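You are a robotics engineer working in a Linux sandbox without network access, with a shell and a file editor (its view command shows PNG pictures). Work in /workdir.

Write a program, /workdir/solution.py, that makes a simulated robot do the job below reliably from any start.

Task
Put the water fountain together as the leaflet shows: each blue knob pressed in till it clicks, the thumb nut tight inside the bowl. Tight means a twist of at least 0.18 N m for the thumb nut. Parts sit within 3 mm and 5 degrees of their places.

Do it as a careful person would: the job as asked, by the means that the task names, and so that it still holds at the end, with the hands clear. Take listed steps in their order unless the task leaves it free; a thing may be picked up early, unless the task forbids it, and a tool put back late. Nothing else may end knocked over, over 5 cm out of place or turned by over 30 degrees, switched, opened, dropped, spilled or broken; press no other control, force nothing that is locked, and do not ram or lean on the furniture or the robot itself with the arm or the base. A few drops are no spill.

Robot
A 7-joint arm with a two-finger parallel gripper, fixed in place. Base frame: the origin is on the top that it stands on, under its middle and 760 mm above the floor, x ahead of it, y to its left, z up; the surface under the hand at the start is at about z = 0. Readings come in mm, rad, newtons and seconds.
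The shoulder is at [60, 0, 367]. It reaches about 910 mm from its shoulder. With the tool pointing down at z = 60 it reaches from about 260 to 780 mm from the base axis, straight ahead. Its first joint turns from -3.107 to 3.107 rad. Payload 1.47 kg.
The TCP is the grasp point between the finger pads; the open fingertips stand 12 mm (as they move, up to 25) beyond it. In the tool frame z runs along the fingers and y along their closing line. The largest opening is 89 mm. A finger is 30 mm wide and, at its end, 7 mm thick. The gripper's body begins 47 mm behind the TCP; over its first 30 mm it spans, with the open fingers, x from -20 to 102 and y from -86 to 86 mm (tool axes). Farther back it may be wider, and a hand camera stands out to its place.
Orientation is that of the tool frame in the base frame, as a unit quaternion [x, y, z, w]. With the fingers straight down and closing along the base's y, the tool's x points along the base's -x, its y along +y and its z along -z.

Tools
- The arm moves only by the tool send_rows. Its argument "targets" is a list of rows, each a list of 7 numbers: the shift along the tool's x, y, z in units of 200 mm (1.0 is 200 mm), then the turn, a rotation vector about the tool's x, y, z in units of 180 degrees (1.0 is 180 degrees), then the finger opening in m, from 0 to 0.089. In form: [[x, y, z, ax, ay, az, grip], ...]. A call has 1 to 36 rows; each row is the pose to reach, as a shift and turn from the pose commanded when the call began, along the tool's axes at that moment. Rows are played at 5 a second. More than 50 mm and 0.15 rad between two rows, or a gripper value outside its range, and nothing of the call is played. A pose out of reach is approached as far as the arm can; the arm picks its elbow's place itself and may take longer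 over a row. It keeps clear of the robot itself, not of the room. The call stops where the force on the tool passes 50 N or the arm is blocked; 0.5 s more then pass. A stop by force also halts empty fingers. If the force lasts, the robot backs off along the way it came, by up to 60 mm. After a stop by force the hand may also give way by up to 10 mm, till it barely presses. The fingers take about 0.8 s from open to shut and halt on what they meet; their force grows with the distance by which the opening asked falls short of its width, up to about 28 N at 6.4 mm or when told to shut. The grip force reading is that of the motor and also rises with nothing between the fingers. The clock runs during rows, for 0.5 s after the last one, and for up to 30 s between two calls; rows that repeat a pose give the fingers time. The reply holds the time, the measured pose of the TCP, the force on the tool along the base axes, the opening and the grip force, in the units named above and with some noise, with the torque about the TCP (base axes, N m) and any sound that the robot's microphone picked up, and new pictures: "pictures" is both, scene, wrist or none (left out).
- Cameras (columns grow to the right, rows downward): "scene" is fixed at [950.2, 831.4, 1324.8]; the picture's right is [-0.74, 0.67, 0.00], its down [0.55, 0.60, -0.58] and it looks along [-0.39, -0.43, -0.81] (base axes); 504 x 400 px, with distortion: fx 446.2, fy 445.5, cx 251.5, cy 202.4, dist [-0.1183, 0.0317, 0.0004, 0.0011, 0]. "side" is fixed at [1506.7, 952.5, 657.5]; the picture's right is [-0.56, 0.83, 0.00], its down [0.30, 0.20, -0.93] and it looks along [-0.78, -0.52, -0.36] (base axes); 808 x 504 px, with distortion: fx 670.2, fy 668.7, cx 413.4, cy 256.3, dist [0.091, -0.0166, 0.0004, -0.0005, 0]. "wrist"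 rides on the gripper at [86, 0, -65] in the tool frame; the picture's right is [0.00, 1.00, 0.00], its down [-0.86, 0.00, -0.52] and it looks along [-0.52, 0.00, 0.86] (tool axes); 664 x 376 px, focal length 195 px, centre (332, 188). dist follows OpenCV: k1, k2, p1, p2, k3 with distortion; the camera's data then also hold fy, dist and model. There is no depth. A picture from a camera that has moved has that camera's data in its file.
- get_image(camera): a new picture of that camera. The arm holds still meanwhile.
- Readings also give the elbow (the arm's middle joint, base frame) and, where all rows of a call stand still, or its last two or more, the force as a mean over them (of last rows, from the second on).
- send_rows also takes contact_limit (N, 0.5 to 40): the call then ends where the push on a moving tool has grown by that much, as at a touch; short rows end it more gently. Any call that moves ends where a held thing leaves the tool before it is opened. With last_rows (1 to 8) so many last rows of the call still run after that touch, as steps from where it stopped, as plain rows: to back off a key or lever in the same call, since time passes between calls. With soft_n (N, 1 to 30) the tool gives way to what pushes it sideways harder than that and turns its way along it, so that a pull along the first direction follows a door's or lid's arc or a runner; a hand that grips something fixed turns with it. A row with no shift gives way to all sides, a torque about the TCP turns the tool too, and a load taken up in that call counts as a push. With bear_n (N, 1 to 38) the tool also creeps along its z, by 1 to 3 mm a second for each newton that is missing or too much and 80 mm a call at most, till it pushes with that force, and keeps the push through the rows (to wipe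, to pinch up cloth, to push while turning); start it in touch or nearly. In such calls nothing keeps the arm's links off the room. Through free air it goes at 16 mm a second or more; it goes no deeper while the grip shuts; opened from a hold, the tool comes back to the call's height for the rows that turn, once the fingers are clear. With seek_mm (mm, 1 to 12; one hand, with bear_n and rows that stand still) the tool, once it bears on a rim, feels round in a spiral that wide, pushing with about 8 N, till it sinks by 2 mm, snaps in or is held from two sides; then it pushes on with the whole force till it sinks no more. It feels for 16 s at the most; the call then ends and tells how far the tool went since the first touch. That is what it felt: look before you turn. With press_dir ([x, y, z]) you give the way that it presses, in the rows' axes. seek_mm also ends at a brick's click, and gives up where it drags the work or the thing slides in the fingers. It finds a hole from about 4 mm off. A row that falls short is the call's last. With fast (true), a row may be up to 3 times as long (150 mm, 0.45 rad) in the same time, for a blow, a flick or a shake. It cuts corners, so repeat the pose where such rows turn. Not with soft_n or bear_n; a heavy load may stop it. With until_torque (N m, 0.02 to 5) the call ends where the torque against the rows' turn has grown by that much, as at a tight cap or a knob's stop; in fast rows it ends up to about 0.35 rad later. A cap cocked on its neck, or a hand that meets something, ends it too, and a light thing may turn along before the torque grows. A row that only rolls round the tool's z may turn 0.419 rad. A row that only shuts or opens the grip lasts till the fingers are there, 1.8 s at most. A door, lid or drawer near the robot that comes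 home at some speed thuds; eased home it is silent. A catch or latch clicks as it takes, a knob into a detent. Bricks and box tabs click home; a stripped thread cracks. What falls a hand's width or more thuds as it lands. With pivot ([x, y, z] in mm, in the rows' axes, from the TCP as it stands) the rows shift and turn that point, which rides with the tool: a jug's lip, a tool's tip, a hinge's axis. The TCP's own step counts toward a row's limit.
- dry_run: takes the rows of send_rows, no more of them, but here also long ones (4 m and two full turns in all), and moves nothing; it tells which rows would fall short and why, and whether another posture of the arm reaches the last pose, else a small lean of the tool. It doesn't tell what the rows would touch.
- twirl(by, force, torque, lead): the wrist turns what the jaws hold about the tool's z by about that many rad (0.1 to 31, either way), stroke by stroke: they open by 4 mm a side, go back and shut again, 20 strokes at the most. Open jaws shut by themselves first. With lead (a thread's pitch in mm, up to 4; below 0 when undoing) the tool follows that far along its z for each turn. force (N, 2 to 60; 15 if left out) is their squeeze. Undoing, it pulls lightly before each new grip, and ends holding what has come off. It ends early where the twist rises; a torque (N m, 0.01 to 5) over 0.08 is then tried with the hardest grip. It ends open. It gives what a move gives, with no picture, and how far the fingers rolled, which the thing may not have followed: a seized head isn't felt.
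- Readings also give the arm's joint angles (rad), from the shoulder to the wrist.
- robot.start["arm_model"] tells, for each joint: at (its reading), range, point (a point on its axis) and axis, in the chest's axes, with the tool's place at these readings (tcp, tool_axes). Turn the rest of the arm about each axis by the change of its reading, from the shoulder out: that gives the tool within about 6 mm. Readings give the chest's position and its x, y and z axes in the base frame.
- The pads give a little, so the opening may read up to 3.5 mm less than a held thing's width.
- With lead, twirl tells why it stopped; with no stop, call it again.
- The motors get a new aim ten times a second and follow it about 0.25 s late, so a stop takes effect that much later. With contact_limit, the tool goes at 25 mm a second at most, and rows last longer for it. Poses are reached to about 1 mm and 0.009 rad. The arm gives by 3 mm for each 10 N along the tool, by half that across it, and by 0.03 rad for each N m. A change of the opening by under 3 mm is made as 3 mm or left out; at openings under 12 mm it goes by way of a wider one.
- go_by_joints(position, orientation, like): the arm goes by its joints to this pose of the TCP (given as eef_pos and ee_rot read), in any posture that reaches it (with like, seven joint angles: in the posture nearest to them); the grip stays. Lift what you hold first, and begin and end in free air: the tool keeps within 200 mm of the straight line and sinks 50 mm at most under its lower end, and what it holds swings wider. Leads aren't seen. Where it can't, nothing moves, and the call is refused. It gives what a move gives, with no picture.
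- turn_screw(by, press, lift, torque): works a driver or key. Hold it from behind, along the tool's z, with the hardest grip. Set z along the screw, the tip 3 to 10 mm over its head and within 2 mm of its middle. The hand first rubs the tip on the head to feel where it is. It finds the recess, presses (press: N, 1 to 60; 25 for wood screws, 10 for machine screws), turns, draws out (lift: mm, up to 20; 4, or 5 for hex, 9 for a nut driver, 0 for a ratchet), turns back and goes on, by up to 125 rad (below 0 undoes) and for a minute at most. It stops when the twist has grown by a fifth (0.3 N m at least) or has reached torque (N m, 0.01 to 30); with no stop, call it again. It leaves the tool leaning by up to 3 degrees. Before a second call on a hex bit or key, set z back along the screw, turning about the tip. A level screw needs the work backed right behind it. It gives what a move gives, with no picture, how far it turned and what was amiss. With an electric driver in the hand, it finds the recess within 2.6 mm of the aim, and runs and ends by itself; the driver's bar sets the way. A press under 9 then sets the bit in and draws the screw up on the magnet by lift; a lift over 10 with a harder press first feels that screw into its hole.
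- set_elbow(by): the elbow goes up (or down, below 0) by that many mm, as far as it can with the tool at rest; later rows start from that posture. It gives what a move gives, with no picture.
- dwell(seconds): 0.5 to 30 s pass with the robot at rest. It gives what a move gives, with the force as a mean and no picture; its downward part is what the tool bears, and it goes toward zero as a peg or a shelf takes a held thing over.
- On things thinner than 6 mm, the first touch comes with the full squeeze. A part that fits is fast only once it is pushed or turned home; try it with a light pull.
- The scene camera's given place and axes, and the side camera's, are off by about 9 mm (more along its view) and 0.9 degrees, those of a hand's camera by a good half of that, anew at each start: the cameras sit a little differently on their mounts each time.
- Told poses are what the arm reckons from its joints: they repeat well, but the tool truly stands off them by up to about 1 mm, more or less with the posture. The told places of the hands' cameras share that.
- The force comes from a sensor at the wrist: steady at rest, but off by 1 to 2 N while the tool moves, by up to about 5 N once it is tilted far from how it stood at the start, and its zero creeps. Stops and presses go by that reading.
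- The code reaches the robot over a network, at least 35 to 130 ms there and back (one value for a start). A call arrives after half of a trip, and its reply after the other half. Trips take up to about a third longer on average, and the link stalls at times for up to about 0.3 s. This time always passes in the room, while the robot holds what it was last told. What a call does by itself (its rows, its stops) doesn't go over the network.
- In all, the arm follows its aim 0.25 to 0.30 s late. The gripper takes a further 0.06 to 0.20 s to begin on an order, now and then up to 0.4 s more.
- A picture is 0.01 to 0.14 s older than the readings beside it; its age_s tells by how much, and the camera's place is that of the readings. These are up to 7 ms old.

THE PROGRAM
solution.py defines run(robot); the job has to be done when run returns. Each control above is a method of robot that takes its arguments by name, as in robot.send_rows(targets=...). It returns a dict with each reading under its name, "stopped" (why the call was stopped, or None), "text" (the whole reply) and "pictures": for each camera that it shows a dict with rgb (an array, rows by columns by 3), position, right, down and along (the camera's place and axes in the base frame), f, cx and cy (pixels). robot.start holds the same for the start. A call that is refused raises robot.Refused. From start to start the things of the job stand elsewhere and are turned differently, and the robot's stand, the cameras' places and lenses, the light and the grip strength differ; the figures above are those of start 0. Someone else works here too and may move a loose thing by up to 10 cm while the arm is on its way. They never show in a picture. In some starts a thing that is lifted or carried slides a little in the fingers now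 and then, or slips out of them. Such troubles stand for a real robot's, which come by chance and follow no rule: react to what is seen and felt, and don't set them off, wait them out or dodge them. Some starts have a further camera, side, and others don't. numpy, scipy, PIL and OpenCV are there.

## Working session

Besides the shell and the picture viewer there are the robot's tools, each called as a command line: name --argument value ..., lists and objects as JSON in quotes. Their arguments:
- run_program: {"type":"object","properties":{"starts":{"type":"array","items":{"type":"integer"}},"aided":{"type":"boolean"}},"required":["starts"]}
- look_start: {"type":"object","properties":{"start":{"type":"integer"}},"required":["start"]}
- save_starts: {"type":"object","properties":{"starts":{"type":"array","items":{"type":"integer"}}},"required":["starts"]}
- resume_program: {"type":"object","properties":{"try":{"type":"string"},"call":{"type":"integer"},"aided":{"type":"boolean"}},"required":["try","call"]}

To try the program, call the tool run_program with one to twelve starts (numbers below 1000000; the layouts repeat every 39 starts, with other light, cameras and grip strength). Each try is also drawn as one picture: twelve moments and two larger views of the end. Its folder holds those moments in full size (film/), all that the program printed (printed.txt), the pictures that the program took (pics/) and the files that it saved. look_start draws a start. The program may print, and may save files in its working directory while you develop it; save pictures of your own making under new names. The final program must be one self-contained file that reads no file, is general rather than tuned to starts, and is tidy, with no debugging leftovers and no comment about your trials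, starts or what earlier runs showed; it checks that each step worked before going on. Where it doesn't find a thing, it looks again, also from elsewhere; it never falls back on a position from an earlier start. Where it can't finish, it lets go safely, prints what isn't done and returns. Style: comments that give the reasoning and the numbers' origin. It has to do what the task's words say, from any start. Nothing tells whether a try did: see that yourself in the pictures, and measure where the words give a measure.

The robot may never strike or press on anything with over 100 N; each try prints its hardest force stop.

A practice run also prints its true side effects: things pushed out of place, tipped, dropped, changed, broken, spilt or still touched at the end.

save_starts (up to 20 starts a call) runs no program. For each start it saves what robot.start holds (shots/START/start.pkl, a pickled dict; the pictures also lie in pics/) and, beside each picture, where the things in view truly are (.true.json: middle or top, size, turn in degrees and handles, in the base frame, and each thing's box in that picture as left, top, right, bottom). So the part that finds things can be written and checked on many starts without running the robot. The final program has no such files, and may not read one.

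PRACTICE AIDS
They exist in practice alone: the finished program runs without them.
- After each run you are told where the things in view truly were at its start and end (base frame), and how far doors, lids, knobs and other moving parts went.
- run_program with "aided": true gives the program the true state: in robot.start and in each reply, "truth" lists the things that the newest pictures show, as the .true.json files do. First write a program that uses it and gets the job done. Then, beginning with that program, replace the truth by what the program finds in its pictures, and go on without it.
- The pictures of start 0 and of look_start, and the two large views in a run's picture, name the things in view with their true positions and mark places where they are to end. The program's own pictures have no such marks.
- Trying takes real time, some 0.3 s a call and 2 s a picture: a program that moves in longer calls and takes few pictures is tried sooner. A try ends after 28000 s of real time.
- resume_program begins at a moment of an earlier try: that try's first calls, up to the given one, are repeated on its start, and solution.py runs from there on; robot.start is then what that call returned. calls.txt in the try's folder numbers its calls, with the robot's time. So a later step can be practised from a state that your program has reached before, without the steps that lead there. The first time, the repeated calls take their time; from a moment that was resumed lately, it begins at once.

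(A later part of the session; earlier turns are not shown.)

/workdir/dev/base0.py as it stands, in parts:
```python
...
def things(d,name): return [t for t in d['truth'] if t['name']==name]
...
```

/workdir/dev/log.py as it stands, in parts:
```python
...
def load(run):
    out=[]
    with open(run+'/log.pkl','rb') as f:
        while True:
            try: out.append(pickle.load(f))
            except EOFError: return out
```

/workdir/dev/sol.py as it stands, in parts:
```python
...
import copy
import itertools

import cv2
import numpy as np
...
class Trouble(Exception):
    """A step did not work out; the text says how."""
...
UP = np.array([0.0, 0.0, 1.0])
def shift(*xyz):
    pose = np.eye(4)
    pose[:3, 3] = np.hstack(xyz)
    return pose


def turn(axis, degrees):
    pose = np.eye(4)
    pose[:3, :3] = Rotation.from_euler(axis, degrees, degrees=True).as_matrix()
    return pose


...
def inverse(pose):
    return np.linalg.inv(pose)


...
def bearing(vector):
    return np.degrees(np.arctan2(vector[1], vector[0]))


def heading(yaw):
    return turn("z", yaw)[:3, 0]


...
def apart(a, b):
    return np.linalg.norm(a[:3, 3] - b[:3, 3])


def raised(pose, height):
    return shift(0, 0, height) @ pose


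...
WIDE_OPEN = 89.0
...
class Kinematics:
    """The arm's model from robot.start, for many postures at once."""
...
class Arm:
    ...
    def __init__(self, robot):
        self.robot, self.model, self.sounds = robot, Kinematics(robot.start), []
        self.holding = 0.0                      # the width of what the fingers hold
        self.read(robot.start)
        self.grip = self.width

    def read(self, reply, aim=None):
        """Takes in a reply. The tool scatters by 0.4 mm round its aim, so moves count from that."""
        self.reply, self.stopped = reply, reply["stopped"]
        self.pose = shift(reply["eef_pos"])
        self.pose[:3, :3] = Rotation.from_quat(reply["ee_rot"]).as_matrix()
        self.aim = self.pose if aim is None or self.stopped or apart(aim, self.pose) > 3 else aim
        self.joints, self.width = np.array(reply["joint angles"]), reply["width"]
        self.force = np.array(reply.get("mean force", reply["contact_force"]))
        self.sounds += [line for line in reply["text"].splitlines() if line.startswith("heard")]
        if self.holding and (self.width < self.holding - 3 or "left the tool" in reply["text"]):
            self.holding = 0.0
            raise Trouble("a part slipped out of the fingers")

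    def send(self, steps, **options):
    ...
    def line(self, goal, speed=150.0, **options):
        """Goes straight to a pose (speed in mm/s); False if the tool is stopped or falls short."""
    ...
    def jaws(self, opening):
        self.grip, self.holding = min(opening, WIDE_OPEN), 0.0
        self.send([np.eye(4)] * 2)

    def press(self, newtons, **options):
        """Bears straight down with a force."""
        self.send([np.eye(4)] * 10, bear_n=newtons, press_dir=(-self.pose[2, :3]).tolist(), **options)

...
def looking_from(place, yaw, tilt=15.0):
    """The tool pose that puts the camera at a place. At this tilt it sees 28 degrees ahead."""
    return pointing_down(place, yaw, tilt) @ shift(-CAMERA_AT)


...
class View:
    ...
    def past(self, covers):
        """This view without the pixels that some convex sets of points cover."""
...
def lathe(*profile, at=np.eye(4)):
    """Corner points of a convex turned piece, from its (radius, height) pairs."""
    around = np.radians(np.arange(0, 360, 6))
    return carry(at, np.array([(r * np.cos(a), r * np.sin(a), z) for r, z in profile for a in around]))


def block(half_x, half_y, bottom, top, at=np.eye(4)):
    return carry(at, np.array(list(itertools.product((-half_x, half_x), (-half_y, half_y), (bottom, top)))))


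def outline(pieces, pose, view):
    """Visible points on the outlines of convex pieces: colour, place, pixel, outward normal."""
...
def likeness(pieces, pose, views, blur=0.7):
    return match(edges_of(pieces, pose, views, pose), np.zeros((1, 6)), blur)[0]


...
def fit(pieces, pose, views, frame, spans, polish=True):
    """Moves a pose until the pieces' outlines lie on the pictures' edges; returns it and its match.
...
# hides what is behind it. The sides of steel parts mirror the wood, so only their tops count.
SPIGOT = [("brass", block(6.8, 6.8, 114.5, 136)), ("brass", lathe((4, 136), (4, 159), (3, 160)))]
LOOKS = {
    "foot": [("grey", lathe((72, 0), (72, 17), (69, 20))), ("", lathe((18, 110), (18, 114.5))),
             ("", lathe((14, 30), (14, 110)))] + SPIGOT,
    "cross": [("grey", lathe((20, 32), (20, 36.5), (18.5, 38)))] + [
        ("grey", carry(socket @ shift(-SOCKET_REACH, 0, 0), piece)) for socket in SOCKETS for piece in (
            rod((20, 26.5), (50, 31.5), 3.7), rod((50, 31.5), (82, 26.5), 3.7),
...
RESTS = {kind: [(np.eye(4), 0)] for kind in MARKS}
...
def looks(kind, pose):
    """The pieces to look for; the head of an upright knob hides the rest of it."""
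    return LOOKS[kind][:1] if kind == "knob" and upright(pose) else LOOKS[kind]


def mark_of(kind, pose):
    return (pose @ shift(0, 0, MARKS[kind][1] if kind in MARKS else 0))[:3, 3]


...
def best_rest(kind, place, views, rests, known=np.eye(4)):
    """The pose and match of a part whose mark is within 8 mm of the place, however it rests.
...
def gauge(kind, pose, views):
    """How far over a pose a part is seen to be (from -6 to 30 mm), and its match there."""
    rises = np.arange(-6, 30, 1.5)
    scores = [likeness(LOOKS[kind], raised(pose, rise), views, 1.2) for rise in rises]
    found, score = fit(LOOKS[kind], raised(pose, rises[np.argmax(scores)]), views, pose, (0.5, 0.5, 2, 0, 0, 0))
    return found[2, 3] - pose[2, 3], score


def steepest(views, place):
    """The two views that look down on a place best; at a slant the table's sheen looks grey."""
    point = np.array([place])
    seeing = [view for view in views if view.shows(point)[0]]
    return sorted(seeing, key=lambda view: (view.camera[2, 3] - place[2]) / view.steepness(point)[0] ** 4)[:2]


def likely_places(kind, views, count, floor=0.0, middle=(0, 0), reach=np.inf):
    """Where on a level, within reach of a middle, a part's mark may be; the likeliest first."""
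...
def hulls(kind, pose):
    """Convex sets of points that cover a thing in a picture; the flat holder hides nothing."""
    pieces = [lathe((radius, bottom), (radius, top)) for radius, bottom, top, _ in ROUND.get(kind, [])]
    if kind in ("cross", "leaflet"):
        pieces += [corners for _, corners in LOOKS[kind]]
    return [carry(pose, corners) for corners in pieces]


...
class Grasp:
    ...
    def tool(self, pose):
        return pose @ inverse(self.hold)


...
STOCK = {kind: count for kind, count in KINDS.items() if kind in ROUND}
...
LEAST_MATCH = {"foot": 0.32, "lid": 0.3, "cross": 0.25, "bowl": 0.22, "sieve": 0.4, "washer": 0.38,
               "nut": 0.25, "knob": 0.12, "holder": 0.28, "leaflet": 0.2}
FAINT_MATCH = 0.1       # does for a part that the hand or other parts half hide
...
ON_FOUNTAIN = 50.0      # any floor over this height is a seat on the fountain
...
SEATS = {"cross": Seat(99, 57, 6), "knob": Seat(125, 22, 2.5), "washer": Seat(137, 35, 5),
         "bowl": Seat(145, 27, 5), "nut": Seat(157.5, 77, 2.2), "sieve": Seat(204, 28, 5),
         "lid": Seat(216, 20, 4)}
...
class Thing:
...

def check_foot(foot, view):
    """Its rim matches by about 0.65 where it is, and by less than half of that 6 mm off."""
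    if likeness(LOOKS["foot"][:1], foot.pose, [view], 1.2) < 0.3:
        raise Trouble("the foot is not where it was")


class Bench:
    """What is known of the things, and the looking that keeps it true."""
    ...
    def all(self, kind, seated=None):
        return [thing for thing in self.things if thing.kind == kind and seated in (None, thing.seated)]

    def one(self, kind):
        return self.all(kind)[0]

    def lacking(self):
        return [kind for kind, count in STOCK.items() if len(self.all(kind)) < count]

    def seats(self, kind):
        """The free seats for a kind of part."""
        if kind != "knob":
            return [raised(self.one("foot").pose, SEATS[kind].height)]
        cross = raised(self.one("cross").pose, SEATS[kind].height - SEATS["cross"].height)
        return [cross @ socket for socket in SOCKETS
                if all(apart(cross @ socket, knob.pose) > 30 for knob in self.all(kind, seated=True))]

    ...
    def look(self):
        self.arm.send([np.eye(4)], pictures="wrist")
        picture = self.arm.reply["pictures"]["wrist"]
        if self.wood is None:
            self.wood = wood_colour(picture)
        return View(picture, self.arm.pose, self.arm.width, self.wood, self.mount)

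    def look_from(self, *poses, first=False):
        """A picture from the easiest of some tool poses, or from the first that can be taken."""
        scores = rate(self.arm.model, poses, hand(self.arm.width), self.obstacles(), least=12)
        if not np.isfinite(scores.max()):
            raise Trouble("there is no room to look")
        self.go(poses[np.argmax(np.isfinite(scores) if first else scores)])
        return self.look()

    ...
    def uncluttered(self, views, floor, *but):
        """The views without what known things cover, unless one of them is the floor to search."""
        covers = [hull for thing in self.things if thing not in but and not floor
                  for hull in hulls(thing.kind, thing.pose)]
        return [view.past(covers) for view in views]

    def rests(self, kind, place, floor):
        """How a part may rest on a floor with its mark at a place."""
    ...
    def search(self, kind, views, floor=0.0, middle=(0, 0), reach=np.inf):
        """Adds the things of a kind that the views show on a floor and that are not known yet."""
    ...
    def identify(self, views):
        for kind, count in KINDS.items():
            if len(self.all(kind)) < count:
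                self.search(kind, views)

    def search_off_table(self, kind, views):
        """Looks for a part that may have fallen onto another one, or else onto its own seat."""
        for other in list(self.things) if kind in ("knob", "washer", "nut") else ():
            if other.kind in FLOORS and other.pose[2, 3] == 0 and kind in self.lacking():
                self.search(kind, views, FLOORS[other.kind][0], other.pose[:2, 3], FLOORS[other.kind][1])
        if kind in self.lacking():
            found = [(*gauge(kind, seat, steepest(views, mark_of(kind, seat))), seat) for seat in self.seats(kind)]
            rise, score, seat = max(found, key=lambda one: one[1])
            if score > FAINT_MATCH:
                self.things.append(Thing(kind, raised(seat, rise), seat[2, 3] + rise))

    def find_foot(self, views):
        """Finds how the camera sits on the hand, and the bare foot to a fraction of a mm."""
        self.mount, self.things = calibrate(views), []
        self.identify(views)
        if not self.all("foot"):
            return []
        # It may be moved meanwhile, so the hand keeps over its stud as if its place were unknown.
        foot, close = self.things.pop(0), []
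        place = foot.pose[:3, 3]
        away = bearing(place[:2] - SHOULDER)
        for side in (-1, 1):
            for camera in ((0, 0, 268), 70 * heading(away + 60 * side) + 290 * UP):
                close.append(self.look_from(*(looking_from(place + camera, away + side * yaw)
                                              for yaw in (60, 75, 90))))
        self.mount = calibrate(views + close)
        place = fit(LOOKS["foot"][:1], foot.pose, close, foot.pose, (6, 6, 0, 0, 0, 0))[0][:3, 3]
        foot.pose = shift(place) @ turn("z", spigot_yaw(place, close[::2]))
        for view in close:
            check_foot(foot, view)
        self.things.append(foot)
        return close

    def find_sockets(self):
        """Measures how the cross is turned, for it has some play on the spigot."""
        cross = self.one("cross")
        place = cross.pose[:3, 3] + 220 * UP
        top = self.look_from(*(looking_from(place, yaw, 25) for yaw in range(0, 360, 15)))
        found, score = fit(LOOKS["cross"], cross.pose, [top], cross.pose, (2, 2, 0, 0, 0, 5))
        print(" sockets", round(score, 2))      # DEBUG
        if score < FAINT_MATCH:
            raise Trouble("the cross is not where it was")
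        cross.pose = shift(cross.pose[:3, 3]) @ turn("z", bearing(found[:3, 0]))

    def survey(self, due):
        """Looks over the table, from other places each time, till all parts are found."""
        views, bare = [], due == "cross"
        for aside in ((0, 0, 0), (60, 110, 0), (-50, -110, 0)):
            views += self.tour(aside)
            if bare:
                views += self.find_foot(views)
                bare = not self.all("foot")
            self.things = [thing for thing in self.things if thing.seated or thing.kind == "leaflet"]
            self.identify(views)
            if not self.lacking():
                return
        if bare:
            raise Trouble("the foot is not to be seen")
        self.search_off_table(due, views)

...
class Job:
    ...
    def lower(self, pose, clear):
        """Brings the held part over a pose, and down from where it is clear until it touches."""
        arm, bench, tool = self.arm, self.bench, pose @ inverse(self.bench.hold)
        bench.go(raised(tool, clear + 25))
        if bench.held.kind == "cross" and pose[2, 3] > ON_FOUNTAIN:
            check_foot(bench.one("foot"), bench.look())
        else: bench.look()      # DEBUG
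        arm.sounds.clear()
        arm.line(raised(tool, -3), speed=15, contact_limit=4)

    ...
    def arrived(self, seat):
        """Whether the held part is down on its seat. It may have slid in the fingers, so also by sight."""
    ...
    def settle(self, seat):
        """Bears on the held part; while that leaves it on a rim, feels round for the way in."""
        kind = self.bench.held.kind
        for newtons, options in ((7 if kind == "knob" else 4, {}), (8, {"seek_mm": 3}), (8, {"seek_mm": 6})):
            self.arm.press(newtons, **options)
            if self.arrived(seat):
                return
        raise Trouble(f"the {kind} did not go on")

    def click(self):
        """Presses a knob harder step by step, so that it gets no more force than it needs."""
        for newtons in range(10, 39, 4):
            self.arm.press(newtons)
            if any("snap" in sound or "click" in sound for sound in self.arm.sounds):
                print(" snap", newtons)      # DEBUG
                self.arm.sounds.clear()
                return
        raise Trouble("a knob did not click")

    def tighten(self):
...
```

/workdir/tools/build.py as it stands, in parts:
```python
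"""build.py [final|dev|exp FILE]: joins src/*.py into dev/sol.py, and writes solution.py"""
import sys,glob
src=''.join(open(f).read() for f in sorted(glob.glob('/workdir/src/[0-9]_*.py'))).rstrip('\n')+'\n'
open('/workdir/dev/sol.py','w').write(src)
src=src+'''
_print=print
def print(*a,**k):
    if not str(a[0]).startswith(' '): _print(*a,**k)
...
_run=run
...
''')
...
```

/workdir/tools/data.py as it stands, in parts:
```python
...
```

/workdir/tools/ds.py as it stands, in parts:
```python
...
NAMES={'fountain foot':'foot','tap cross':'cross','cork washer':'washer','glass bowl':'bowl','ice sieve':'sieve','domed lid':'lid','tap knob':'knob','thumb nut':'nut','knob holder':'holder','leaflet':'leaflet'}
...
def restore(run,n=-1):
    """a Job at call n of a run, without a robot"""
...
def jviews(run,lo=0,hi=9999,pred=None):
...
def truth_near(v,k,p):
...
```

```bash
cd /workdir; cat /tmp/t24.py; cat /tmp/t26.py; cat tools/ds.py; ls runs | tail -50
```

```text
import sys; sys.path.insert(0,'/workdir/tools')
from ds import *
runs=sorted(glob.glob('/workdir/runs/019_*')+glob.glob('/workdir/runs/02[012]_*'))[int(sys.argv[1])::2]
P=LOOKS['knob']
for run in runs:
    L=[e for e in load(run) if isinstance(e['reply'],dict)]
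    V=jviews(run,pred=lambda e:'take' in e['stack']); out=[]
    for hi,lo in zip(V,V[1:]):
        if lo.n-hi.n!=3 or lo.tool[2,3]>80: continue
        K=[p for k,p,s,h in lo.state['things'] if k=='knob' and not s and lies(p)]
        if not K: continue
        p=min(K,key=lambda p:np.linalg.norm(mark_of('knob',p)[:2]-lo.tool[:2,3]))
        m=mark_of('knob',p)
        if np.linalg.norm(m[:2]-lo.tool[:2,3])>25: continue
        t=truth_near(lo,'knob',p); yaw=bearing(p[:3,2]); sc=[]
        for rest in (lying('knob',11.3),lying('knob',12.8,-20)):
            q=shift(m[:2],0)@turn('z',yaw)@rest
            for sp in ((3,3,0,0,0,8),(2,2,0,0,0,5)): q,s=fit(P,q,[hi,lo],shift(m),sp)
            sc.append(s)
        fr=shift(m)@turn('z',yaw)
        q=shift(m[:2],0)@turn('z',yaw)@lying('knob',12,-10)
        for sp in ((3,3,0,0,14,8),(2,2,0,0,10,5)): q,s=fit(P,q,[hi,lo],fr,sp)
        out.append(f"{'' if t['tilt']==90 else '**'+str(t['tilt'])+':'}{100*sc[0]:.0f}/{100*sc[1]:.0f}({np.degrees(np.arccos(q[2,2])):.0f})")
    print(run[-7:],*out,flush=True)
import sys; sys.path.insert(0,'/workdir/tools')
from ds import *
runs=sorted(glob.glob('/workdir/runs/01[89]_*')+glob.glob('/workdir/runs/02[012]_*'))[int(sys.argv[1])::2]
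P=LOOKS['knob']
def pitch(m,yaw,V):
    fr=shift(m)@turn('z',yaw); q=shift(m[:2],0)@turn('z',yaw)@lying('knob',12,-10)
    for sp in ((3,3,1,0,14,8),(2,2,1,0,10,5)): q,s=fit(P,q,V,fr,sp)
    return np.degrees(np.arccos(q[2,2]))
for run in runs:
    try: V=jviews(run,pred=lambda e:'take' in e['stack'])
    except Exception: continue
    out=[]
    for hi,lo in zip(V,V[1:]):
        if lo.n-hi.n!=3 or lo.tool[2,3]>80: continue
        K=[p for k,p,s,h in lo.state['things'] if k=='knob' and not s and lies(p)]
        if not K: continue
        p=min(K,key=lambda p:np.linalg.norm(mark_of('knob',p)[:2]-lo.tool[:2,3])); m=mark_of('knob',p)
        if np.linalg.norm(m[:2]-lo.tool[:2,3])>25: continue
        t=truth_near(lo,'knob',p); yaw=bearing(p[:3,2])
        for v in V:
            if v.n>=hi.n or v.tool[2,3]<120 or not v.shows(m[None])[0]: continue
            u=truth_near(v,'knob',p); d=(v.camera[:3,3]-m)@turn('z',yaw)[:3,:3]
            if u and u['centre']==t['centre'] and 45<abs(d[1])<170 and abs(d[0])<130:
                out.append(f"{d[1]:.0f}:{pitch(m,yaw,[hi,lo]):.0f}>{pitch(m,yaw,[hi,lo,v]):.0f}")
    if out: print(run[-7:],*out,flush=True)
import sys,time,os; sys.path.insert(0,'/workdir/tools')
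os.system('python /workdir/tools/build.py')
from data import *
import pickle, sol
from sol import *
NAMES={'fountain foot':'foot','tap cross':'cross','cork washer':'washer','glass bowl':'bowl','ice sieve':'sieve','domed lid':'lid','tap knob':'knob','thumb nut':'nut','knob holder':'holder','leaflet':'leaflet'}
import collections; NAMES=collections.defaultdict(lambda:'other',NAMES)
def toolpose(r):
    T=shift(r['eef_pos']); T[:3,:3]=Rotation.from_quat(r['ee_rot']).as_matrix(); return T
def views(run,mount=None):
    S=shots(run); wood=np.mean([wood_colour(e['reply']['pictures']['wrist']) for e in S[:4]],0); V=[]
    if mount is None:
        try: mount=pickle.load(open(run+'/mount.pkl','rb'))
        except: mount=np.eye(4)
    for e in S:
        r=e['reply']; v=View(r['pictures']['wrist'],toolpose(r),r['width'],wood,mount); v.tag=NAMES.get(e['tag'],e['tag']); v.truth=r.get('truth'); v.rgb=r['pictures']['wrist']['rgb']; v.n=e['n']; v.stack=e['stack']; V.append(v)
    return V
def vec(M): return np.r_[M[:3,3],Rotation.from_matrix(M[:3,:3]).as_rotvec()*300]
RUNS=sorted(glob.glob('/workdir/runs/01[01]_*'))
def truepose(t):
    k=NAMES[t['name']]; c=np.array(t['centre'],float); y=t['yaw']
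    if k=='knob':
        if t['tilt']<45: return shift(c[:2],c[2]-17)
        return shift(c[:2],11.3)@turn('z',y)@turn('y',-90)@shift(0,0,-17)
    if k=='nut':
        if t['tilt']<45: return shift(c[:2],c[2]-24.5)
        return shift(c)@turn('z',y+90)@turn('y',-t['tilt'])@shift(0,0,-24.5)
    if k=='leaflet': return shift(c[:2],0)@turn('z',y)@shift(0,-96.5,0)
    if k=='holder': return shift(c[:2],0)@turn('z',y+90)
    return shift(c[:2],max(0,c[2]-t['size'][2]/2-.5))@turn('z',y)
def nearest(v,kind):
    L=[t for t in v.truth if NAMES[t['name']]==kind]
    return truepose(min(L,key=lambda t:np.linalg.norm(np.array(t['centre'][:2])-v.camera[:2,3])))
def overlay(v,pieces,pose,X,half,out=300):
    uv=v.project(np.array([X]))[0]; r=half*v.focal/((X-v.camera[:3,3])@v.camera[:3,2]); k=out/(2*r)
    M=np.array([[k,0,out/2-k*uv[0]],[0,k,out/2-k*uv[1]]])
    im=cv2.warpAffine(v.rgb[:,:,::-1],M,(out,out),flags=cv2.INTER_CUBIC); im=((im/255.)**.75*255).astype(np.uint8)
    for c,_,px,n in outline(pieces,pose,v):
        for p in px: cv2.circle(im,tuple(int(round(x)) for x in (M@np.r_[p,1])*16),14,{'grey':(0,255,0),'blue':(0,255,255),'brass':(255,0,255),'dark':(0,0,255)}.get(c,(255,255,0)),-1,cv2.LINE_AA,4)
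    return im
def restore(run,n=-1):
    """a Job at call n of a run, without a robot"""
    L=[e for e in load(run) if isinstance(e['reply'],dict)]
    class R: start=L[0]["reply"]; Refused=KeyError
    e=L[-1] if n<0 else [e for e in L if e['n']==n][0]
    J=Job(R); J.arm.read(e['reply']); B=J.bench; st=e['state']; B.mount,B.wood,B.hold=st['mount'],st['wood'],st['hold']
    for k,p,s,h in st['things']:
        t=Thing(k,p); t.seated=s; B.things.append(t)
        if h: B.held=t
    return J
def jviews(run,lo=0,hi=9999,pred=None):
    V=[]; L=[e for e in load(run) if isinstance(e['reply'],dict)]; st=L[-1]['state']
    for e in L:
        if e['reply'].get('pictures') and e['name']!='start' and lo<=e['n']<=hi and (pred is None or pred(e)):
            r=unpack(e['reply']); v=View(r['pictures']['wrist'],toolpose(r),r['width'],st['wood'],st['mount'])
            v.truth=r.get('truth'); v.rgb=r['pictures']['wrist']['rgb']; v.n=e['n']; v.stack=e['stack']; v.state=e['state']; v.held=[t[0] for t in e['state']['things'] if t[3]]; v.run=run; V.append(v)
    return V
MID={'knob':17,'nut':24.5,'cross':19,'foot':80,'washer':4,'bowl':37.5,'sieve':16,'lid':32.5,'holder':10,'leaflet':0}
def centre(k,p): return (p@shift(0,0,MID[k]))[:3,3]
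def truth_near(v,k,p):
    L=[t for t in v.truth or [] if NAMES[t['name']]==k]
    return min(L,key=lambda t:np.linalg.norm(t['centre']-centre(k,p))) if L else None
011_start41
011_start42
011_start43
011_start45
011_start46
011_start48
011_start49
011_start50
011_start51
011_start52
012_start2
013_start2
014_start2
015_start12
015_start2
015_start5
015_start9
016_start2
016_start9
017_start12
017_start2
017_start9
018_start100
018_start101
018_start102
018_start103
018_start104
018_start105
018_start106
018_start107
019_start100
019_start103
019_start104
019_start107
020_start119
020_start129
021_start130
021_start137
022_start195
022_start196
022_start198
022_start199
022_start200
022_start201
022_start202
022_start203
022_start205
022_start206
022_start209
022_start210
```

```bash
cd /workdir && cat runs/022_start196/debug.txt | head -70; cat > /tmp/t30.py <<'E'
import sys; sys.path.insert(0,'/workdir/tools')
from ds import *
C=collections.Counter()
for run in sorted(glob.glob('/workdir/runs/01[789]_*')+glob.glob('/workdir/runs/02[012]_*')):
    try: L=[e for e in load(run) if isinstance(e['reply'],dict)]
    except Exception: continue
    for e in L:
        for l in e['reply']['text'].splitlines():
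            if l.startswith('heard'):
                import re
                C[(re.sub(r'[0-9.]+','#',l)[:90],'/'.join(e['stack'][2:4]))]+=1
for k,v in sorted(C.items()): print(v,k)
E
python /tmp/t30.py
```

```text
 near cross [0.56 0.42]
 over cross 0.1 1.4 0.34
 released 1.1 0.35
 sockets 0.3
 near knob [0.35 0.34]
 over knob 5.6 4.5 0.13
 over knob -1.5 -2.7 0.09
 snap 18
 sockets 0.27
 near knob [0.36 0.28]
 over knob -2.8 -2.6 0.05
 snap 18
 sockets 0.27
 near knob [0.43 0.44]
 over knob -2.6 -2.8 0.08
 snap 18
 sockets 0.27
 near lid [0.51 0.46]
 sockets 0.32
 near knob [0.5  0.45]
 sockets 0.31
 replan knob
 sockets 0.32
 near knob [0.38 0.43]
 over knob 6.5 4.6 0.11
 over knob 0.5 -1.1 0.09
With the knob: a part slipped out of the fingers.
 sockets 0.3
With the knob: the fingers cannot get at the knob.
 sockets 0.29
With the knob: the fingers cannot get at the knob.
 sockets 0.29
With the knob: the fingers cannot get at the knob.
 sockets 0.29
 replan knob
 sockets 0.29
With the knob: the fingers cannot get at the knob.
 sockets 0.29
 replan knob
 sockets 0.3
With the knob: the fingers cannot get at the knob.
 sockets 0.29
 replan knob
 sockets 0.29
With the knob: the fingers cannot get at the knob.
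 sockets 0.3
 replan knob
 sockets 0.31
With the knob: the fingers cannot get at the knob.
 sockets 0.31
With the knob: the fingers cannot get at the knob.
 sockets 0.3
With the knob: the fingers cannot get at the knob.
Not done: the knob, washer, bowl, nut, sieve, lid still to go on.
56 ('heard: snap', 'fasten/click')
40 ('heard: snap', 'seat/click')
1 ('heard: thud', 'bring/lower')
1 ('heard: thud', 'line/send')
```

```bash
cd /workdir && cat > /tmp/t31.py <<'E'
import sys; sys.path.insert(0,'/workdir/tools')
from ds import *
run='/workdir/runs/022_start196'
L=[e for e in load(run) if isinstance(e['reply'],dict)]
last=None
for e in L:
    if 'find_sockets' in e['stack'] and e['reply'].get('pictures') and e['n']>150:
        print(e['n'],[(np.round(p[:3,3]).astype(int).tolist(),round(p[2,2],1),'S' if s else '') for k,p,s,h in e['state']['things'] if k=='knob' and not s], [ (t['centre'],t['tilt']) for t in e['reply']['truth'] if NAMES[t['name']]=='knob' and t['centre'][2]<100])
E
python /tmp/t31.py
```

```text
172 [([160, 182, 11], np.float64(-0.0), '')] [([164.0, 166.0, 12.0], 90)]
195 [([160, 182, 11], np.float64(-0.0), '')] [([164.0, 166.0, 12.0], 90)]
221 [([497, -209, 11], np.float64(0.0), '')] [([507.0, -205.0, 10.0], 70)]
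236 [([489, -210, 11], np.float64(0.0), '')] [([507.0, -205.0, 10.0], 70)]
300 [([89, -86, 11], np.float64(-0.0), '')] []
328 [([87, -87, 11], np.float64(-0.0), '')] []
356 [([247, 36, 11], np.float64(-0.0), '')] []
384 [([381, 77, 11], np.float64(0.0), '')] []
415 [([249, 41, 11], np.float64(-0.0), '')] []
443 [([381, 30, 11], np.float64(0.0), '')] []
474 [([246, 36, 11], np.float64(-0.0), '')] []
502 [([381, 30, 11], np.float64(0.0), '')] []
533 [([94, -85, 11], np.float64(0.0), '')] []
561 [([381, 76, 11], np.float64(0.0), '')] []
592 [([247, 38, 11], np.float64(-0.0), '')] []
620 [([247, 39, 11], np.float64(-0.0), '')] []
648 [([247, 50, 11], np.float64(-0.0), '')] []
```

```bash
cd /workdir && cat > /tmp/t32.py <<'E'
import sys; sys.path.insert(0,'/workdir/tools')
from ds import *
for run in sorted(glob.glob('/workdir/runs/019_*')+glob.glob('/workdir/runs/02[012]_*')):
    try: V=jviews(run,pred=lambda e:'tour' in e['stack'])
    except Exception as ex: continue
    groups=[]
    for v in V:
        if groups and v.n-groups[-1][-1].n<8 and len(groups[-1])<6: groups[-1].append(v)
        else: groups.append([v])
    for G in groups[1:5]:
        J=restore(run,G[-1].n); B=J.bench
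        B.things=[t for t in B.things if t.seated or t.kind=='leaflet']
        if not B.all('foot'): continue
        due=[k for k in SEATS if len(B.all(k))<STOCK[k]][0]
        if due=='knob' and not B.all('cross'): continue
        g=[gauge(due,s,steepest(G,mark_of(due,s))) for s in B.seats(due)]
        T=[t['centre'] for v in G for t in v.truth or [] if NAMES[t['name']]==due and t['centre'][2]>90]
        U=B.uncluttered(G,0)
        f=[best_rest(due,p[:2],steepest(U,p),RESTS[due]) for p in likely_places(due,U,5)]
        print(run[-7:],G[-1].n,due,np.round(g,2).tolist(),len({tuple(np.round(np.array(t)/10)) for t in T})-len(B.all(due)),[round(s,2) for p,s in f])
E
python /tmp/t32.py
```

```text
bash: 29531 Killed                     python /tmp/t32.py
```

```bash
cd /workdir && free -m && ps aux --sort=-rss | head -5 | cut -c1-150 && cat > /tmp/t32.py <<'E'
import sys; sys.path.insert(0,'/workdir/tools')
from ds import *
for run in sorted(glob.glob('/workdir/runs/019_*')+glob.glob('/workdir/runs/02[012]_*')):
    try: N=[e['n'] for e in load(run) if isinstance(e['reply'],dict) and e['reply'].get('pictures') and 'tour' in e['stack']]
    except Exception as ex: continue
    groups=[]
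    for n in N:
        if groups and n-groups[-1][-1]<8 and len(groups[-1])<6: groups[-1].append(n)
        else: groups.append([n])
    for g in groups[1:4]:
        G=jviews(run,g[0],g[-1])
        J=restore(run,G[-1].n); B=J.bench
        B.things=[t for t in B.things if t.seated or t.kind=='leaflet']
        if not B.all('foot'): continue
        due=[k for k in SEATS if len(B.all(k))<STOCK[k]][0]
        if due=='knob' and not B.all('cross'): continue
        g=[gauge(due,s,steepest(G,mark_of(due,s))) for s in B.seats(due)]
        T=[t['centre'] for v in G for t in v.truth or [] if NAMES[t['name']]==due and t['centre'][2]>90]
        U=B.uncluttered(G,0)
        f=[best_rest(due,p[:2],steepest(U,p),RESTS[due]) for p in likely_places(due,U,5)]
        print(run[-7:],G[-1].n,due,np.round(g,2).tolist(),len({tuple(np.round(np.array(t)/10)) for t in T})-len(B.all(due)),[round(float(s),2) for p,s in f],flush=True)
        del G,U,J,B
E
timeout 500 python /tmp/t32.py
```

```text
               total        used        free      shared  buff/cache   available
Mem:            3984         252        3832          13          47        3732
Swap:              0           0           0
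USER       PID %CPU %MEM    VSZ   RSS TTY      STAT START   TIME COMMAND
root         1  0.4  0.3  66424 13864 ?        S<Ll 16:59   1:33 /process_api --firecracker-init --addr 0.0.0.0:2024 --max-ws-buffer-size 32768 --bloc
agent    29555  0.0  0.1   7112  4236 ?        R    23:17   0:00 ps aux --sort=-rss
agent      449  0.0  0.0   6112  3632 ?        Ss   16:59   0:00 bash /dev/fd/3
tart107 341 nut [[12.96, 0.01]] 0 [0.6, 0.37]
tart119 74 cross [[0.45, 0.36]] 1 [0.09, 0.09, 0.07, 0.08, 0.08]
tart119 112 cross [[1.37, 0.4]] 1 [0.11, 0.1, 0.12, 0.1, 0.11]
tart119 130 cross [[0.59, 0.37]] 1 [0.09, 0.09, 0.1, 0.08, 0.1]
tart129 73 cross [[1.31, 0.36]] 1 [0.07, 0.07, 0.07, 0.08, 0.06]
tart129 111 cross [[0.68, 0.42]] 1 [0.14, 0.12, 0.16, 0.15, 0.15]
tart129 129 cross [[0.86, 0.35]] 1 [0.03, 0.02, 0.05, 0.06, 0.07]
tart130 239 washer [[-0.38, 0.45]] 1 [0.06, 0.09, 0.1, 0.1, 0.19]
tart130 255 washer [[-0.32, 0.51]] 1 [0.16, 0.24, 0.2, 0.01, 0.13]
tart130 273 washer [[-0.15, 0.39]] 1 [0.08, 0.08, 0.22, 0.21, 0.17]
tart137 62 cross [[13.48, 0.03]] 0 [0.6, 0.09, 0.06, 0.07, 0.08]
tart137 303 washer [[-0.65, 0.42]] 1 [0.05, 0.09, 0.1, 0.22, 0.2]
tart137 319 washer [[0.78, 0.47]] 1 [0.24, 0.15, 0.19, 0.21, 0.24]
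tart196 295 knob [[0.78, 0.22]] 1 [0.23, 0.21, 0.15, 0.21]
tart196 323 knob [[0.58, 0.15]] 1 [0.26, 0.14, 0.1, 0.15, 0.19]
tart196 351 knob [[1.42, 0.19]] 1 [0.09, 0.14, 0.15, 0.2, 0.28]
tart209 323 nut [[21.14, 0.03]] 0 [0.72, 0.5]
```

```bash
cd /workdir && cat > /tmp/t33.py <<'E'
import sys; sys.path.insert(0,'/workdir/tools')
from ds import *
R=collections.defaultdict(list)
for run in sorted(glob.glob('/workdir/runs/019_*')+glob.glob('/workdir/runs/02[012]_*')):
    try: V=jviews(run,pred=lambda e:'lower' in e['stack'] and 'bring' in e['stack'])
    except Exception as ex: continue
    for v in V:
        if not v.held: continue
        T=v.state['things']; foot=[p for k,p,s,h in T if k=='foot'][0]
        cov=[h_ for k,p,s,h in T if k!='foot' and (s or h) for h_ in hulls(k,v.tool@v.state['hold'] if h else p)]
        u=v.past(cov); P=LOOKS['foot'][:1]
        n=sum(len(o[1]) for o in outline(P,foot,u))
        s0=likeness(P,foot,[u],1.2); s1=likeness(P,foot,[v],1.2)
        off=max(likeness(P,shift(12*heading(a))@foot,[u],1.2) for a in range(0,360,45))
        t=truth_near(v,'foot',foot); q=fit(P,foot,[u],foot,(6,6,0,0,0,0))[0]
        R[v.held[0]].append((n,s0,s1,off,np.linalg.norm(q[:2,3]-t['centre'][:2]) if t else np.nan,np.linalg.norm(foot[:2,3]-t['centre'][:2]) if t else np.nan))
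    del V
np.set_printoptions(linewidth=200,suppress=True)
for k,a in R.items():
    a=np.array(a); print(k,len(a)); print(np.round(np.nanpercentile(a,[0,10,50,90,100],axis=0).T,2))
E
timeout 500 python /tmp/t33.py
```

```text
cross 14
[[110.   110.   110.   110.   110.  ]
 [  0.59   0.63   0.67   0.71   0.72]
 [  0.59   0.63   0.67   0.71   0.72]
 [  0.19   0.19   0.21   0.23   0.25]
 [  0.32   0.46   1.     1.42   2.26]
 [  0.29   0.35   0.96   1.51   1.6 ]]
knob 58
[[ 0.    0.   14.5  55.3  82.  ]
 [ 0.    0.    0.14  0.33  0.55]
 [ 0.    0.    0.14  0.33  0.46]
 [ 0.    0.    0.2   0.32  0.41]
 [ 0.34  0.81  3.28  5.75  8.02]
 [ 0.34  0.36  1.03  1.83  1.9 ]]
washer 13
[[82.   83.2  85.   85.   86.  ]
 [ 0.62  0.63  0.7   0.73  0.75]
 [ 0.47  0.49  0.54  0.56  0.58]
 [ 0.21  0.22  0.24  0.26  0.28]
 [ 0.35  0.42  1.26  1.37  2.4 ]
 [ 0.34  0.39  0.98  1.78  1.9 ]]
bowl 11
[[59.   60.   63.   66.   66.  ]
 [ 0.65  0.68  0.72  0.75  0.76]
 [ 0.39  0.43  0.45  0.47  0.5 ]
 [ 0.23  0.23  0.24  0.26  0.28]
 [ 0.26  0.31  1.31  1.81  3.05]
 [ 0.34  0.55  0.91  1.6   1.83]]
nut 9
[[37.   38.6  41.   42.2  43.  ]
 [ 0.67  0.71  0.76  0.8   0.8 ]
 [ 0.3   0.3   0.33  0.36  0.38]
 [ 0.28  0.29  0.31  0.36  0.39]
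 [ 0.17  0.42  1.11  2.17  3.8 ]
 [ 0.34  0.5   0.91  1.54  1.6 ]]
sieve 9
[[39.   40.6  45.   45.2  46.  ]
 [ 0.68  0.7   0.75  0.79  0.8 ]
 [ 0.32  0.32  0.35  0.37  0.38]
 [ 0.26  0.27  0.3   0.35  0.37]
 [ 0.47  0.55  1.1   2.14  3.42]
 [ 0.36  0.51  1.45  1.67  1.72]]
lid 9
[[31.   33.4  37.   39.   39.  ]
 [ 0.66  0.69  0.76  0.79  0.79]
 [ 0.29  0.29  0.35  0.35  0.36]
 [ 0.26  0.3   0.32  0.36  0.43]
 [ 0.52  0.54  1.32  2.34  4.14]
 [ 0.36  0.51  1.45  1.67  1.72]]
```

```bash
cd /workdir && cat tools/sub.py && cp -r src /tmp/src_before_ctx5 && cat > /tmp/e1.py <<'E'
import sys; sys.path.insert(0,'/workdir/tools')
def sub(f,a,b):
    p='/workdir/src/'+f; s=open(p).read(); assert s.count(a)==1,(f,s.count(a),a); open(p,'w').write(s.replace(a,b))
# ---- click memory
sub('2_arm.py','''        self.robot, self.model, self.sounds = robot, Kinematics(robot.start), []
        self.holding = 0.0                      # the width of what the fingers hold
''','''        self.robot, self.model = robot, Kinematics(robot.start)
        self.holding, self.clicked = 0.0, False         # the width of what is held; whether it has clicked
''')
sub('2_arm.py','''        self.sounds += [line for line in reply["text"].splitlines() if line.startswith("heard")]
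        if self.holding and (self.width < self.holding - 3 or "left the tool" in reply["text"]):
            self.holding = 0.0
            raise Trouble("a part slipped out of the fingers")
''','''        self.clicked |= bool(re.search("heard.*(snap|click)", reply["text"]))
        if self.holding and (self.width < self.holding - 3 or "left the tool" in reply["text"]):
            self.holding = 0.0
            if not self.clicked:                # a knob may jump from the fingers as it snaps in
                raise Trouble("a part slipped out of the fingers")
''')
sub('2_arm.py','''        self.grip, self.holding = min(opening, WIDE_OPEN), 0.0
''','''        self.grip, self.holding, self.clicked = min(opening, WIDE_OPEN), 0.0, False
''')
sub('0_head.py','import itertools\n','import itertools\nimport re\n')
sub('7_job.py','''            if self.arrived(seat):
                return
''','''            if self.arm.clicked or self.arrived(seat):
                return
''')
sub('7_job.py','''        for newtons in range(10, 39, 4):
            self.arm.press(newtons)
            if any("snap" in sound or "click" in sound for sound in self.arm.sounds):
                print(" snap", newtons)      # DEBUG
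                self.arm.sounds.clear()
                return
        raise Trouble("a knob did not click")
''','''        for newtons in range(10, 39, 4):
            if not self.arm.clicked:
                self.arm.press(newtons)
                if self.arm.clicked: print(" snap", newtons)      # DEBUG
        if not self.arm.clicked:
            raise Trouble("a knob did not click")
''')
sub('7_job.py','''        if bench.held.kind == "cross" and pose[2, 3] > ON_FOUNTAIN:
            check_foot(bench.one("foot"), bench.look())
        else: bench.look()      # DEBUG
        arm.sounds.clear()
''','''        if pose[2, 3] > ON_FOUNTAIN and bench.held.kind != "knob":      # a leaning hand looks past the foot
            bench.check_foot(bench.one("foot"), bench.look())
''')
# ---- the fountain is followed
sub('6_bench.py','''def check_foot(foot, view):
    """Its rim matches by about 0.65 where it is, and by less than half of that 6 mm off."""
    if likeness(LOOKS["foot"][:1], foot.pose, [view], 1.2) < 0.3:
        raise Trouble("the foot is not where it was")


''','')
sub('6_bench.py','''        place = fit(LOOKS["foot"][:1], foot.pose, close, foot.pose, (6, 6, 0, 0, 0, 0))[0][:3, 3]
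''','''        place = fit(RIM, foot.pose, close, foot.pose, (6, 6, 0, 0, 0, 0))[0][:3, 3]
''')
sub('6_bench.py','''            check_foot(foot, view)
        self.things.append(foot)
        return close
''','''            self.check_foot(foot, view)
        self.things.append(foot)
        return close

    def check_foot(self, foot, view):
        """Its rim matches by about 0.7 where it is, and by less than half of that 10 mm off."""
        if self.held:
            view = view.past(hulls(self.held.kind, self.arm.pose @ self.hold))
        if likeness(RIM, foot.pose, self.uncluttered([view], 0, foot), 1.2) < 0.3:
            raise Trouble("the foot is not where it was")

    def follow(self, part, pose):
        """A part of the fountain is seen at a pose. Under 2 mm, a shift is the camera's error."""
        if apart(pose, part.pose) < 2:
            pose = shift(part.pose[:3, 3] - pose[:3, 3]) @ pose
        move = pose @ inverse(part.pose)
        for thing in self.things:
            if thing.seated:
                thing.pose = move @ thing.pose

    def follow_foot(self, views):
        """Finds the foot again, which may have been pushed or moved with all that is on it."""
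        foot = self.one("foot")
        place = foot.pose[:3, 3]
        starts = [shift(other[:2] - place[:2], 0) @ foot.pose
                  for other in [place, *likely_places("foot", views, 3, 0, place[:2], 120)]]
        pose, score = max((fit(RIM, start, views, start, (12, 12, 0, 0, 0, 0)) for start in starts),
                          key=lambda one: one[1])
        print(" foot", np.round(pose[:2, 3] - place[:2], 1), round(score, 2))      # DEBUG
        if score > LEAST_MATCH["foot"]:
            self.follow(foot, pose)
''')
sub('6_bench.py','''        place = cross.pose[:3, 3] + 220 * UP
        top = self.look_from(*(looking_from(place, yaw, 25) for yaw in range(0, 360, 15)))
        found, score = fit(LOOKS["cross"], cross.pose, [top], cross.pose, (2, 2, 0, 0, 0, 5))
        print(" sockets", round(score, 2))      # DEBUG
        if score < FAINT_MATCH:
            raise Trouble("the cross is not where it was")
        cross.pose = shift(cross.pose[:3, 3]) @ turn("z", bearing(found[:3, 0]))
''','''        place = cross.pose[:3, 3]
        top = self.look_from(*(looking_from(place + 220 * UP, yaw, 25) for yaw in range(0, 360, 15)))
        pose, score = best_rest("cross", place[:2], [top], self.rests("cross", place, place[2]), cross.pose)
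        print(" sockets", round(score, 2), np.round(pose[:2, 3] - place[:2], 1))      # DEBUG
        if score < 2 * FAINT_MATCH:
            raise Trouble("the cross is not where it was")
        self.follow(cross, pose)
''')
sub('6_bench.py','''                bare = not self.all("foot")
            self.things = [thing for thing in self.things if thing.seated or thing.kind == "leaflet"]
            self.identify(views)
''','''                bare = not self.all("foot")
            else:
                self.follow_foot(views)
            self.things = [thing for thing in self.things if thing.seated or thing.kind == "leaflet"]
            if due == "knob":           # one left in a socket would pass for one on the table behind it
                self.search_seats(due, views)
            self.identify(views)
''')
sub('6_bench.py','''        if kind in self.lacking():
            found = [(*gauge(kind, seat, steepest(views, mark_of(kind, seat))), seat) for seat in self.seats(kind)]
            rise, score, seat = max(found, key=lambda one: one[1])
            if score > FAINT_MATCH:
                self.things.append(Thing(kind, raised(seat, rise), seat[2, 3] + rise))
''','''        if kind in self.lacking():
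            self.search_seats(kind, views)
''')
sub('6_bench.py','''    def search_off_table(self, kind, views):
''','''    def search_seats(self, kind, views):
        for seat in self.seats(kind):
            rise, score = gauge(kind, seat, steepest(views, mark_of(kind, seat)))
            if score > FAINT_MATCH:
                self.things.append(Thing(kind, raised(seat, rise), seat[2, 3] + rise))

    def search_off_table(self, kind, views):
''')
sub('4_find.py','''    rises = np.arange(-6, 30, 1.5)
    scores = [likeness(LOOKS[kind], raised(pose, rise), views, 1.2) for rise in rises]
    found, score = fit(LOOKS[kind], raised(pose, rises[np.argmax(scores)]), views, pose, (0.5, 0.5, 2, 0, 0, 0))
''','''    pieces, rises = looks(kind, pose), np.arange(-6, 30, 1.5)
    scores = [likeness(pieces, raised(pose, rise), views, 1.2) for rise in rises]
    found, score = fit(pieces, raised(pose, rises[np.argmax(scores)]), views, pose, (0.5, 0.5, 2, 0, 0, 0))
''')
sub('4_find.py','''SPIGOT = [("brass", block(6.8, 6.8, 114.5, 136)), ("brass", lathe((4, 136), (4, 159), (3, 160)))]
LOOKS = {
    "foot": [("grey", lathe((72, 0), (72, 17), (69, 20))), ("", lathe((18, 110), (18, 114.5))),
             ("", lathe((14, 30), (14, 110)))] + SPIGOT,
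''','''RIM = [("grey", lathe((72, 0), (72, 17), (69, 20)))]
LOOKS = {
    "foot": RIM + [("", lathe((14, 30), (14, 110))), ("", lathe((18, 110), (18, 114.5))),
                   ("brass", block(6.8, 6.8, 114.5, 136)), ("brass", lathe((4, 136), (4, 159), (3, 160)))],
''')
E
python /tmp/e1.py && cat > /tmp/t34.py <<'E'
import sys; sys.path.insert(0,'/workdir/tools')
from ds import *
import sol
for run in sorted(glob.glob('/workdir/runs/019_*')+glob.glob('/workdir/runs/02[012]_*')):
    try: L=[e for e in load(run) if isinstance(e['reply'],dict) and e['reply'].get('pictures')]
    except Exception as ex: continue
    N=[e['n'] for e in L if 'tour' in e['stack']]
    groups=[]
    for n in N:
        if groups and n-groups[-1][-1]<8 and len(groups[-1])<6: groups[-1].append(n)
        else: groups.append([n])
    for g in groups[1:4]:
        G=jviews(run,g[0],g[-1])
        for off in ((0,0),(70,-60)):
            J=restore(run,G[-1].n); B=J.bench
            if not B.all('foot'): continue
            for t in B.things:
                if t.seated: t.pose=shift(off,0)@t.pose
            tr=[truth_near(v,'foot',B.one('foot').pose) for v in G]; tr=[t for t in tr if t][-1]
            print(run[-7:],len([t for t in B.things if t.seated]),end='')
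            B.follow_foot(G); print('    err',np.round(B.one('foot').pose[:2,3]-tr['centre'][:2],1))
        B=restore(run,G[-1].n).bench
        if B.all('cross',True) and len(B.all('knob',True))<4: print('   seats',[np.round(gauge('knob',s,steepest(G,mark_of('knob',s))),2) for s in B.seats('knob')])
        del G
E
timeout 550 python /tmp/t34.py | paste - - | cut -c1-150
```

```text
def sub(f,a,b):
    f='/workdir/'+f; s=open(f).read(); assert s.count(a)==1,(f,a,s.count(a)); open(f,'w').write(s.replace(a,b))
def cut(f,a,z,b):
    """replace from a up to (not including) z"""
    f='/workdir/'+f; s=open(f).read(); i=s.index(a); j=s.index(z,i+1) if z else len(s); open(f,'w').write(s[:i]+b+s[j:])
tart107 8 foot [-0.8  0.5] 0.37	    err [ 1.1 -0.9]
tart107 8 foot [-71.   60.5] 0.37	    err [ 0.2 -0.4]
tart119 1 foot [-0.6 -0.7] 0.49	    err [0.3 0. ]
tart119 1 foot [-70.6  59.3] 0.49	    err [-0.3 -0.6]
tart119 1 foot [-1.5 -1.6] 0.53	    err [-0.8 -0.9]
tart119 1 foot [-71.5  58.4] 0.53	    err [-0.8 -0.9]
tart119 1 foot [-1.3 -1.1] 0.49	    err [0.7 0.7]
tart119 1 foot [-71.3  58.9] 0.49	    err [-0.6 -0.4]
tart129 1 foot [-0.  -0.4] 0.48	    err [-2.  -0.2]
tart129 1 foot [-70.   59.6] 0.48	    err [-2.  -0.6]
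tart129 1 foot [-0.3 -0.3] 0.46	    err [-1.9  0.2]
tart129 1 foot [-70.3  59.5] 0.46	    err [-2.2 -0.3]
tart129 1 foot [-0.7 -0.7] 0.47	    err [-1.9  0.2]
tart129 1 foot [-70.7  59.3] 0.47	    err [-2.5 -0.5]
tart130 6 foot [0.1 0.5] 0.44	    err [-0.3 -1.8]
tart130 6 foot [-69.9  60.5] 0.44	    err [-0.2 -1.3]
tart130 6 foot [-0.9 -0.5] 0.49	    err [-0.3 -1.8]
tart130 6 foot [-70.9  59.5] 0.49	    err [-1.2 -2.3]
tart130 6 foot [-0.8  0.4] 0.45	    err [-0.3 -1.8]
tart130 6 foot [-70.8  60.4] 0.45	    err [-1.  -1.4]
tart137 1 foot [68.4 -6. ] 0.51	    err [-1.   0.3]
tart137 1 foot [-1.6 54. ] 0.51	    err [-1.   0.3]
tart137 6 foot [-0.  -0.1] 0.45	    err [-0.5  0.1]
tart137 6 foot [-70.   59.9] 0.45	    err [-0.6  0. ]
tart137 6 foot [-1.2 -0.6] 0.49	    err [-0.5  0.1]
tart137 6 foot [-71.2  59.4] 0.49	    err [-1.8 -0.5]
tart196 5 foot [-1.2  3.6] 0.49	    err [ 1.1 -0.7]
tart196 5 foot [-71.2  63.6] 0.49	    err [ 1.1 -0.7]
   seats [array([0.66, 0.44])]	tart196 5 foot [-1.2  3.4] 0.48
    err [ 1.1 -0.9]	tart196 5 foot [-71.2  63.4] 0.48
    err [ 1.1 -0.8]	   seats [array([0.4, 0.3])]
tart196 5 foot [-1.   3.4] 0.48	    err [ 1.3 -0.9]
tart196 5 foot [-71.   63.5] 0.48	    err [ 1.3 -0.8]
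   seats [array([1.37, 0.33])]	tart209 8 foot [-0.2 -1.2] 0.36
    err [ 0.4 -0.4]	tart209 8 foot [-70.1  58.7] 0.36
    err [ 0.3 -1.7]	
```

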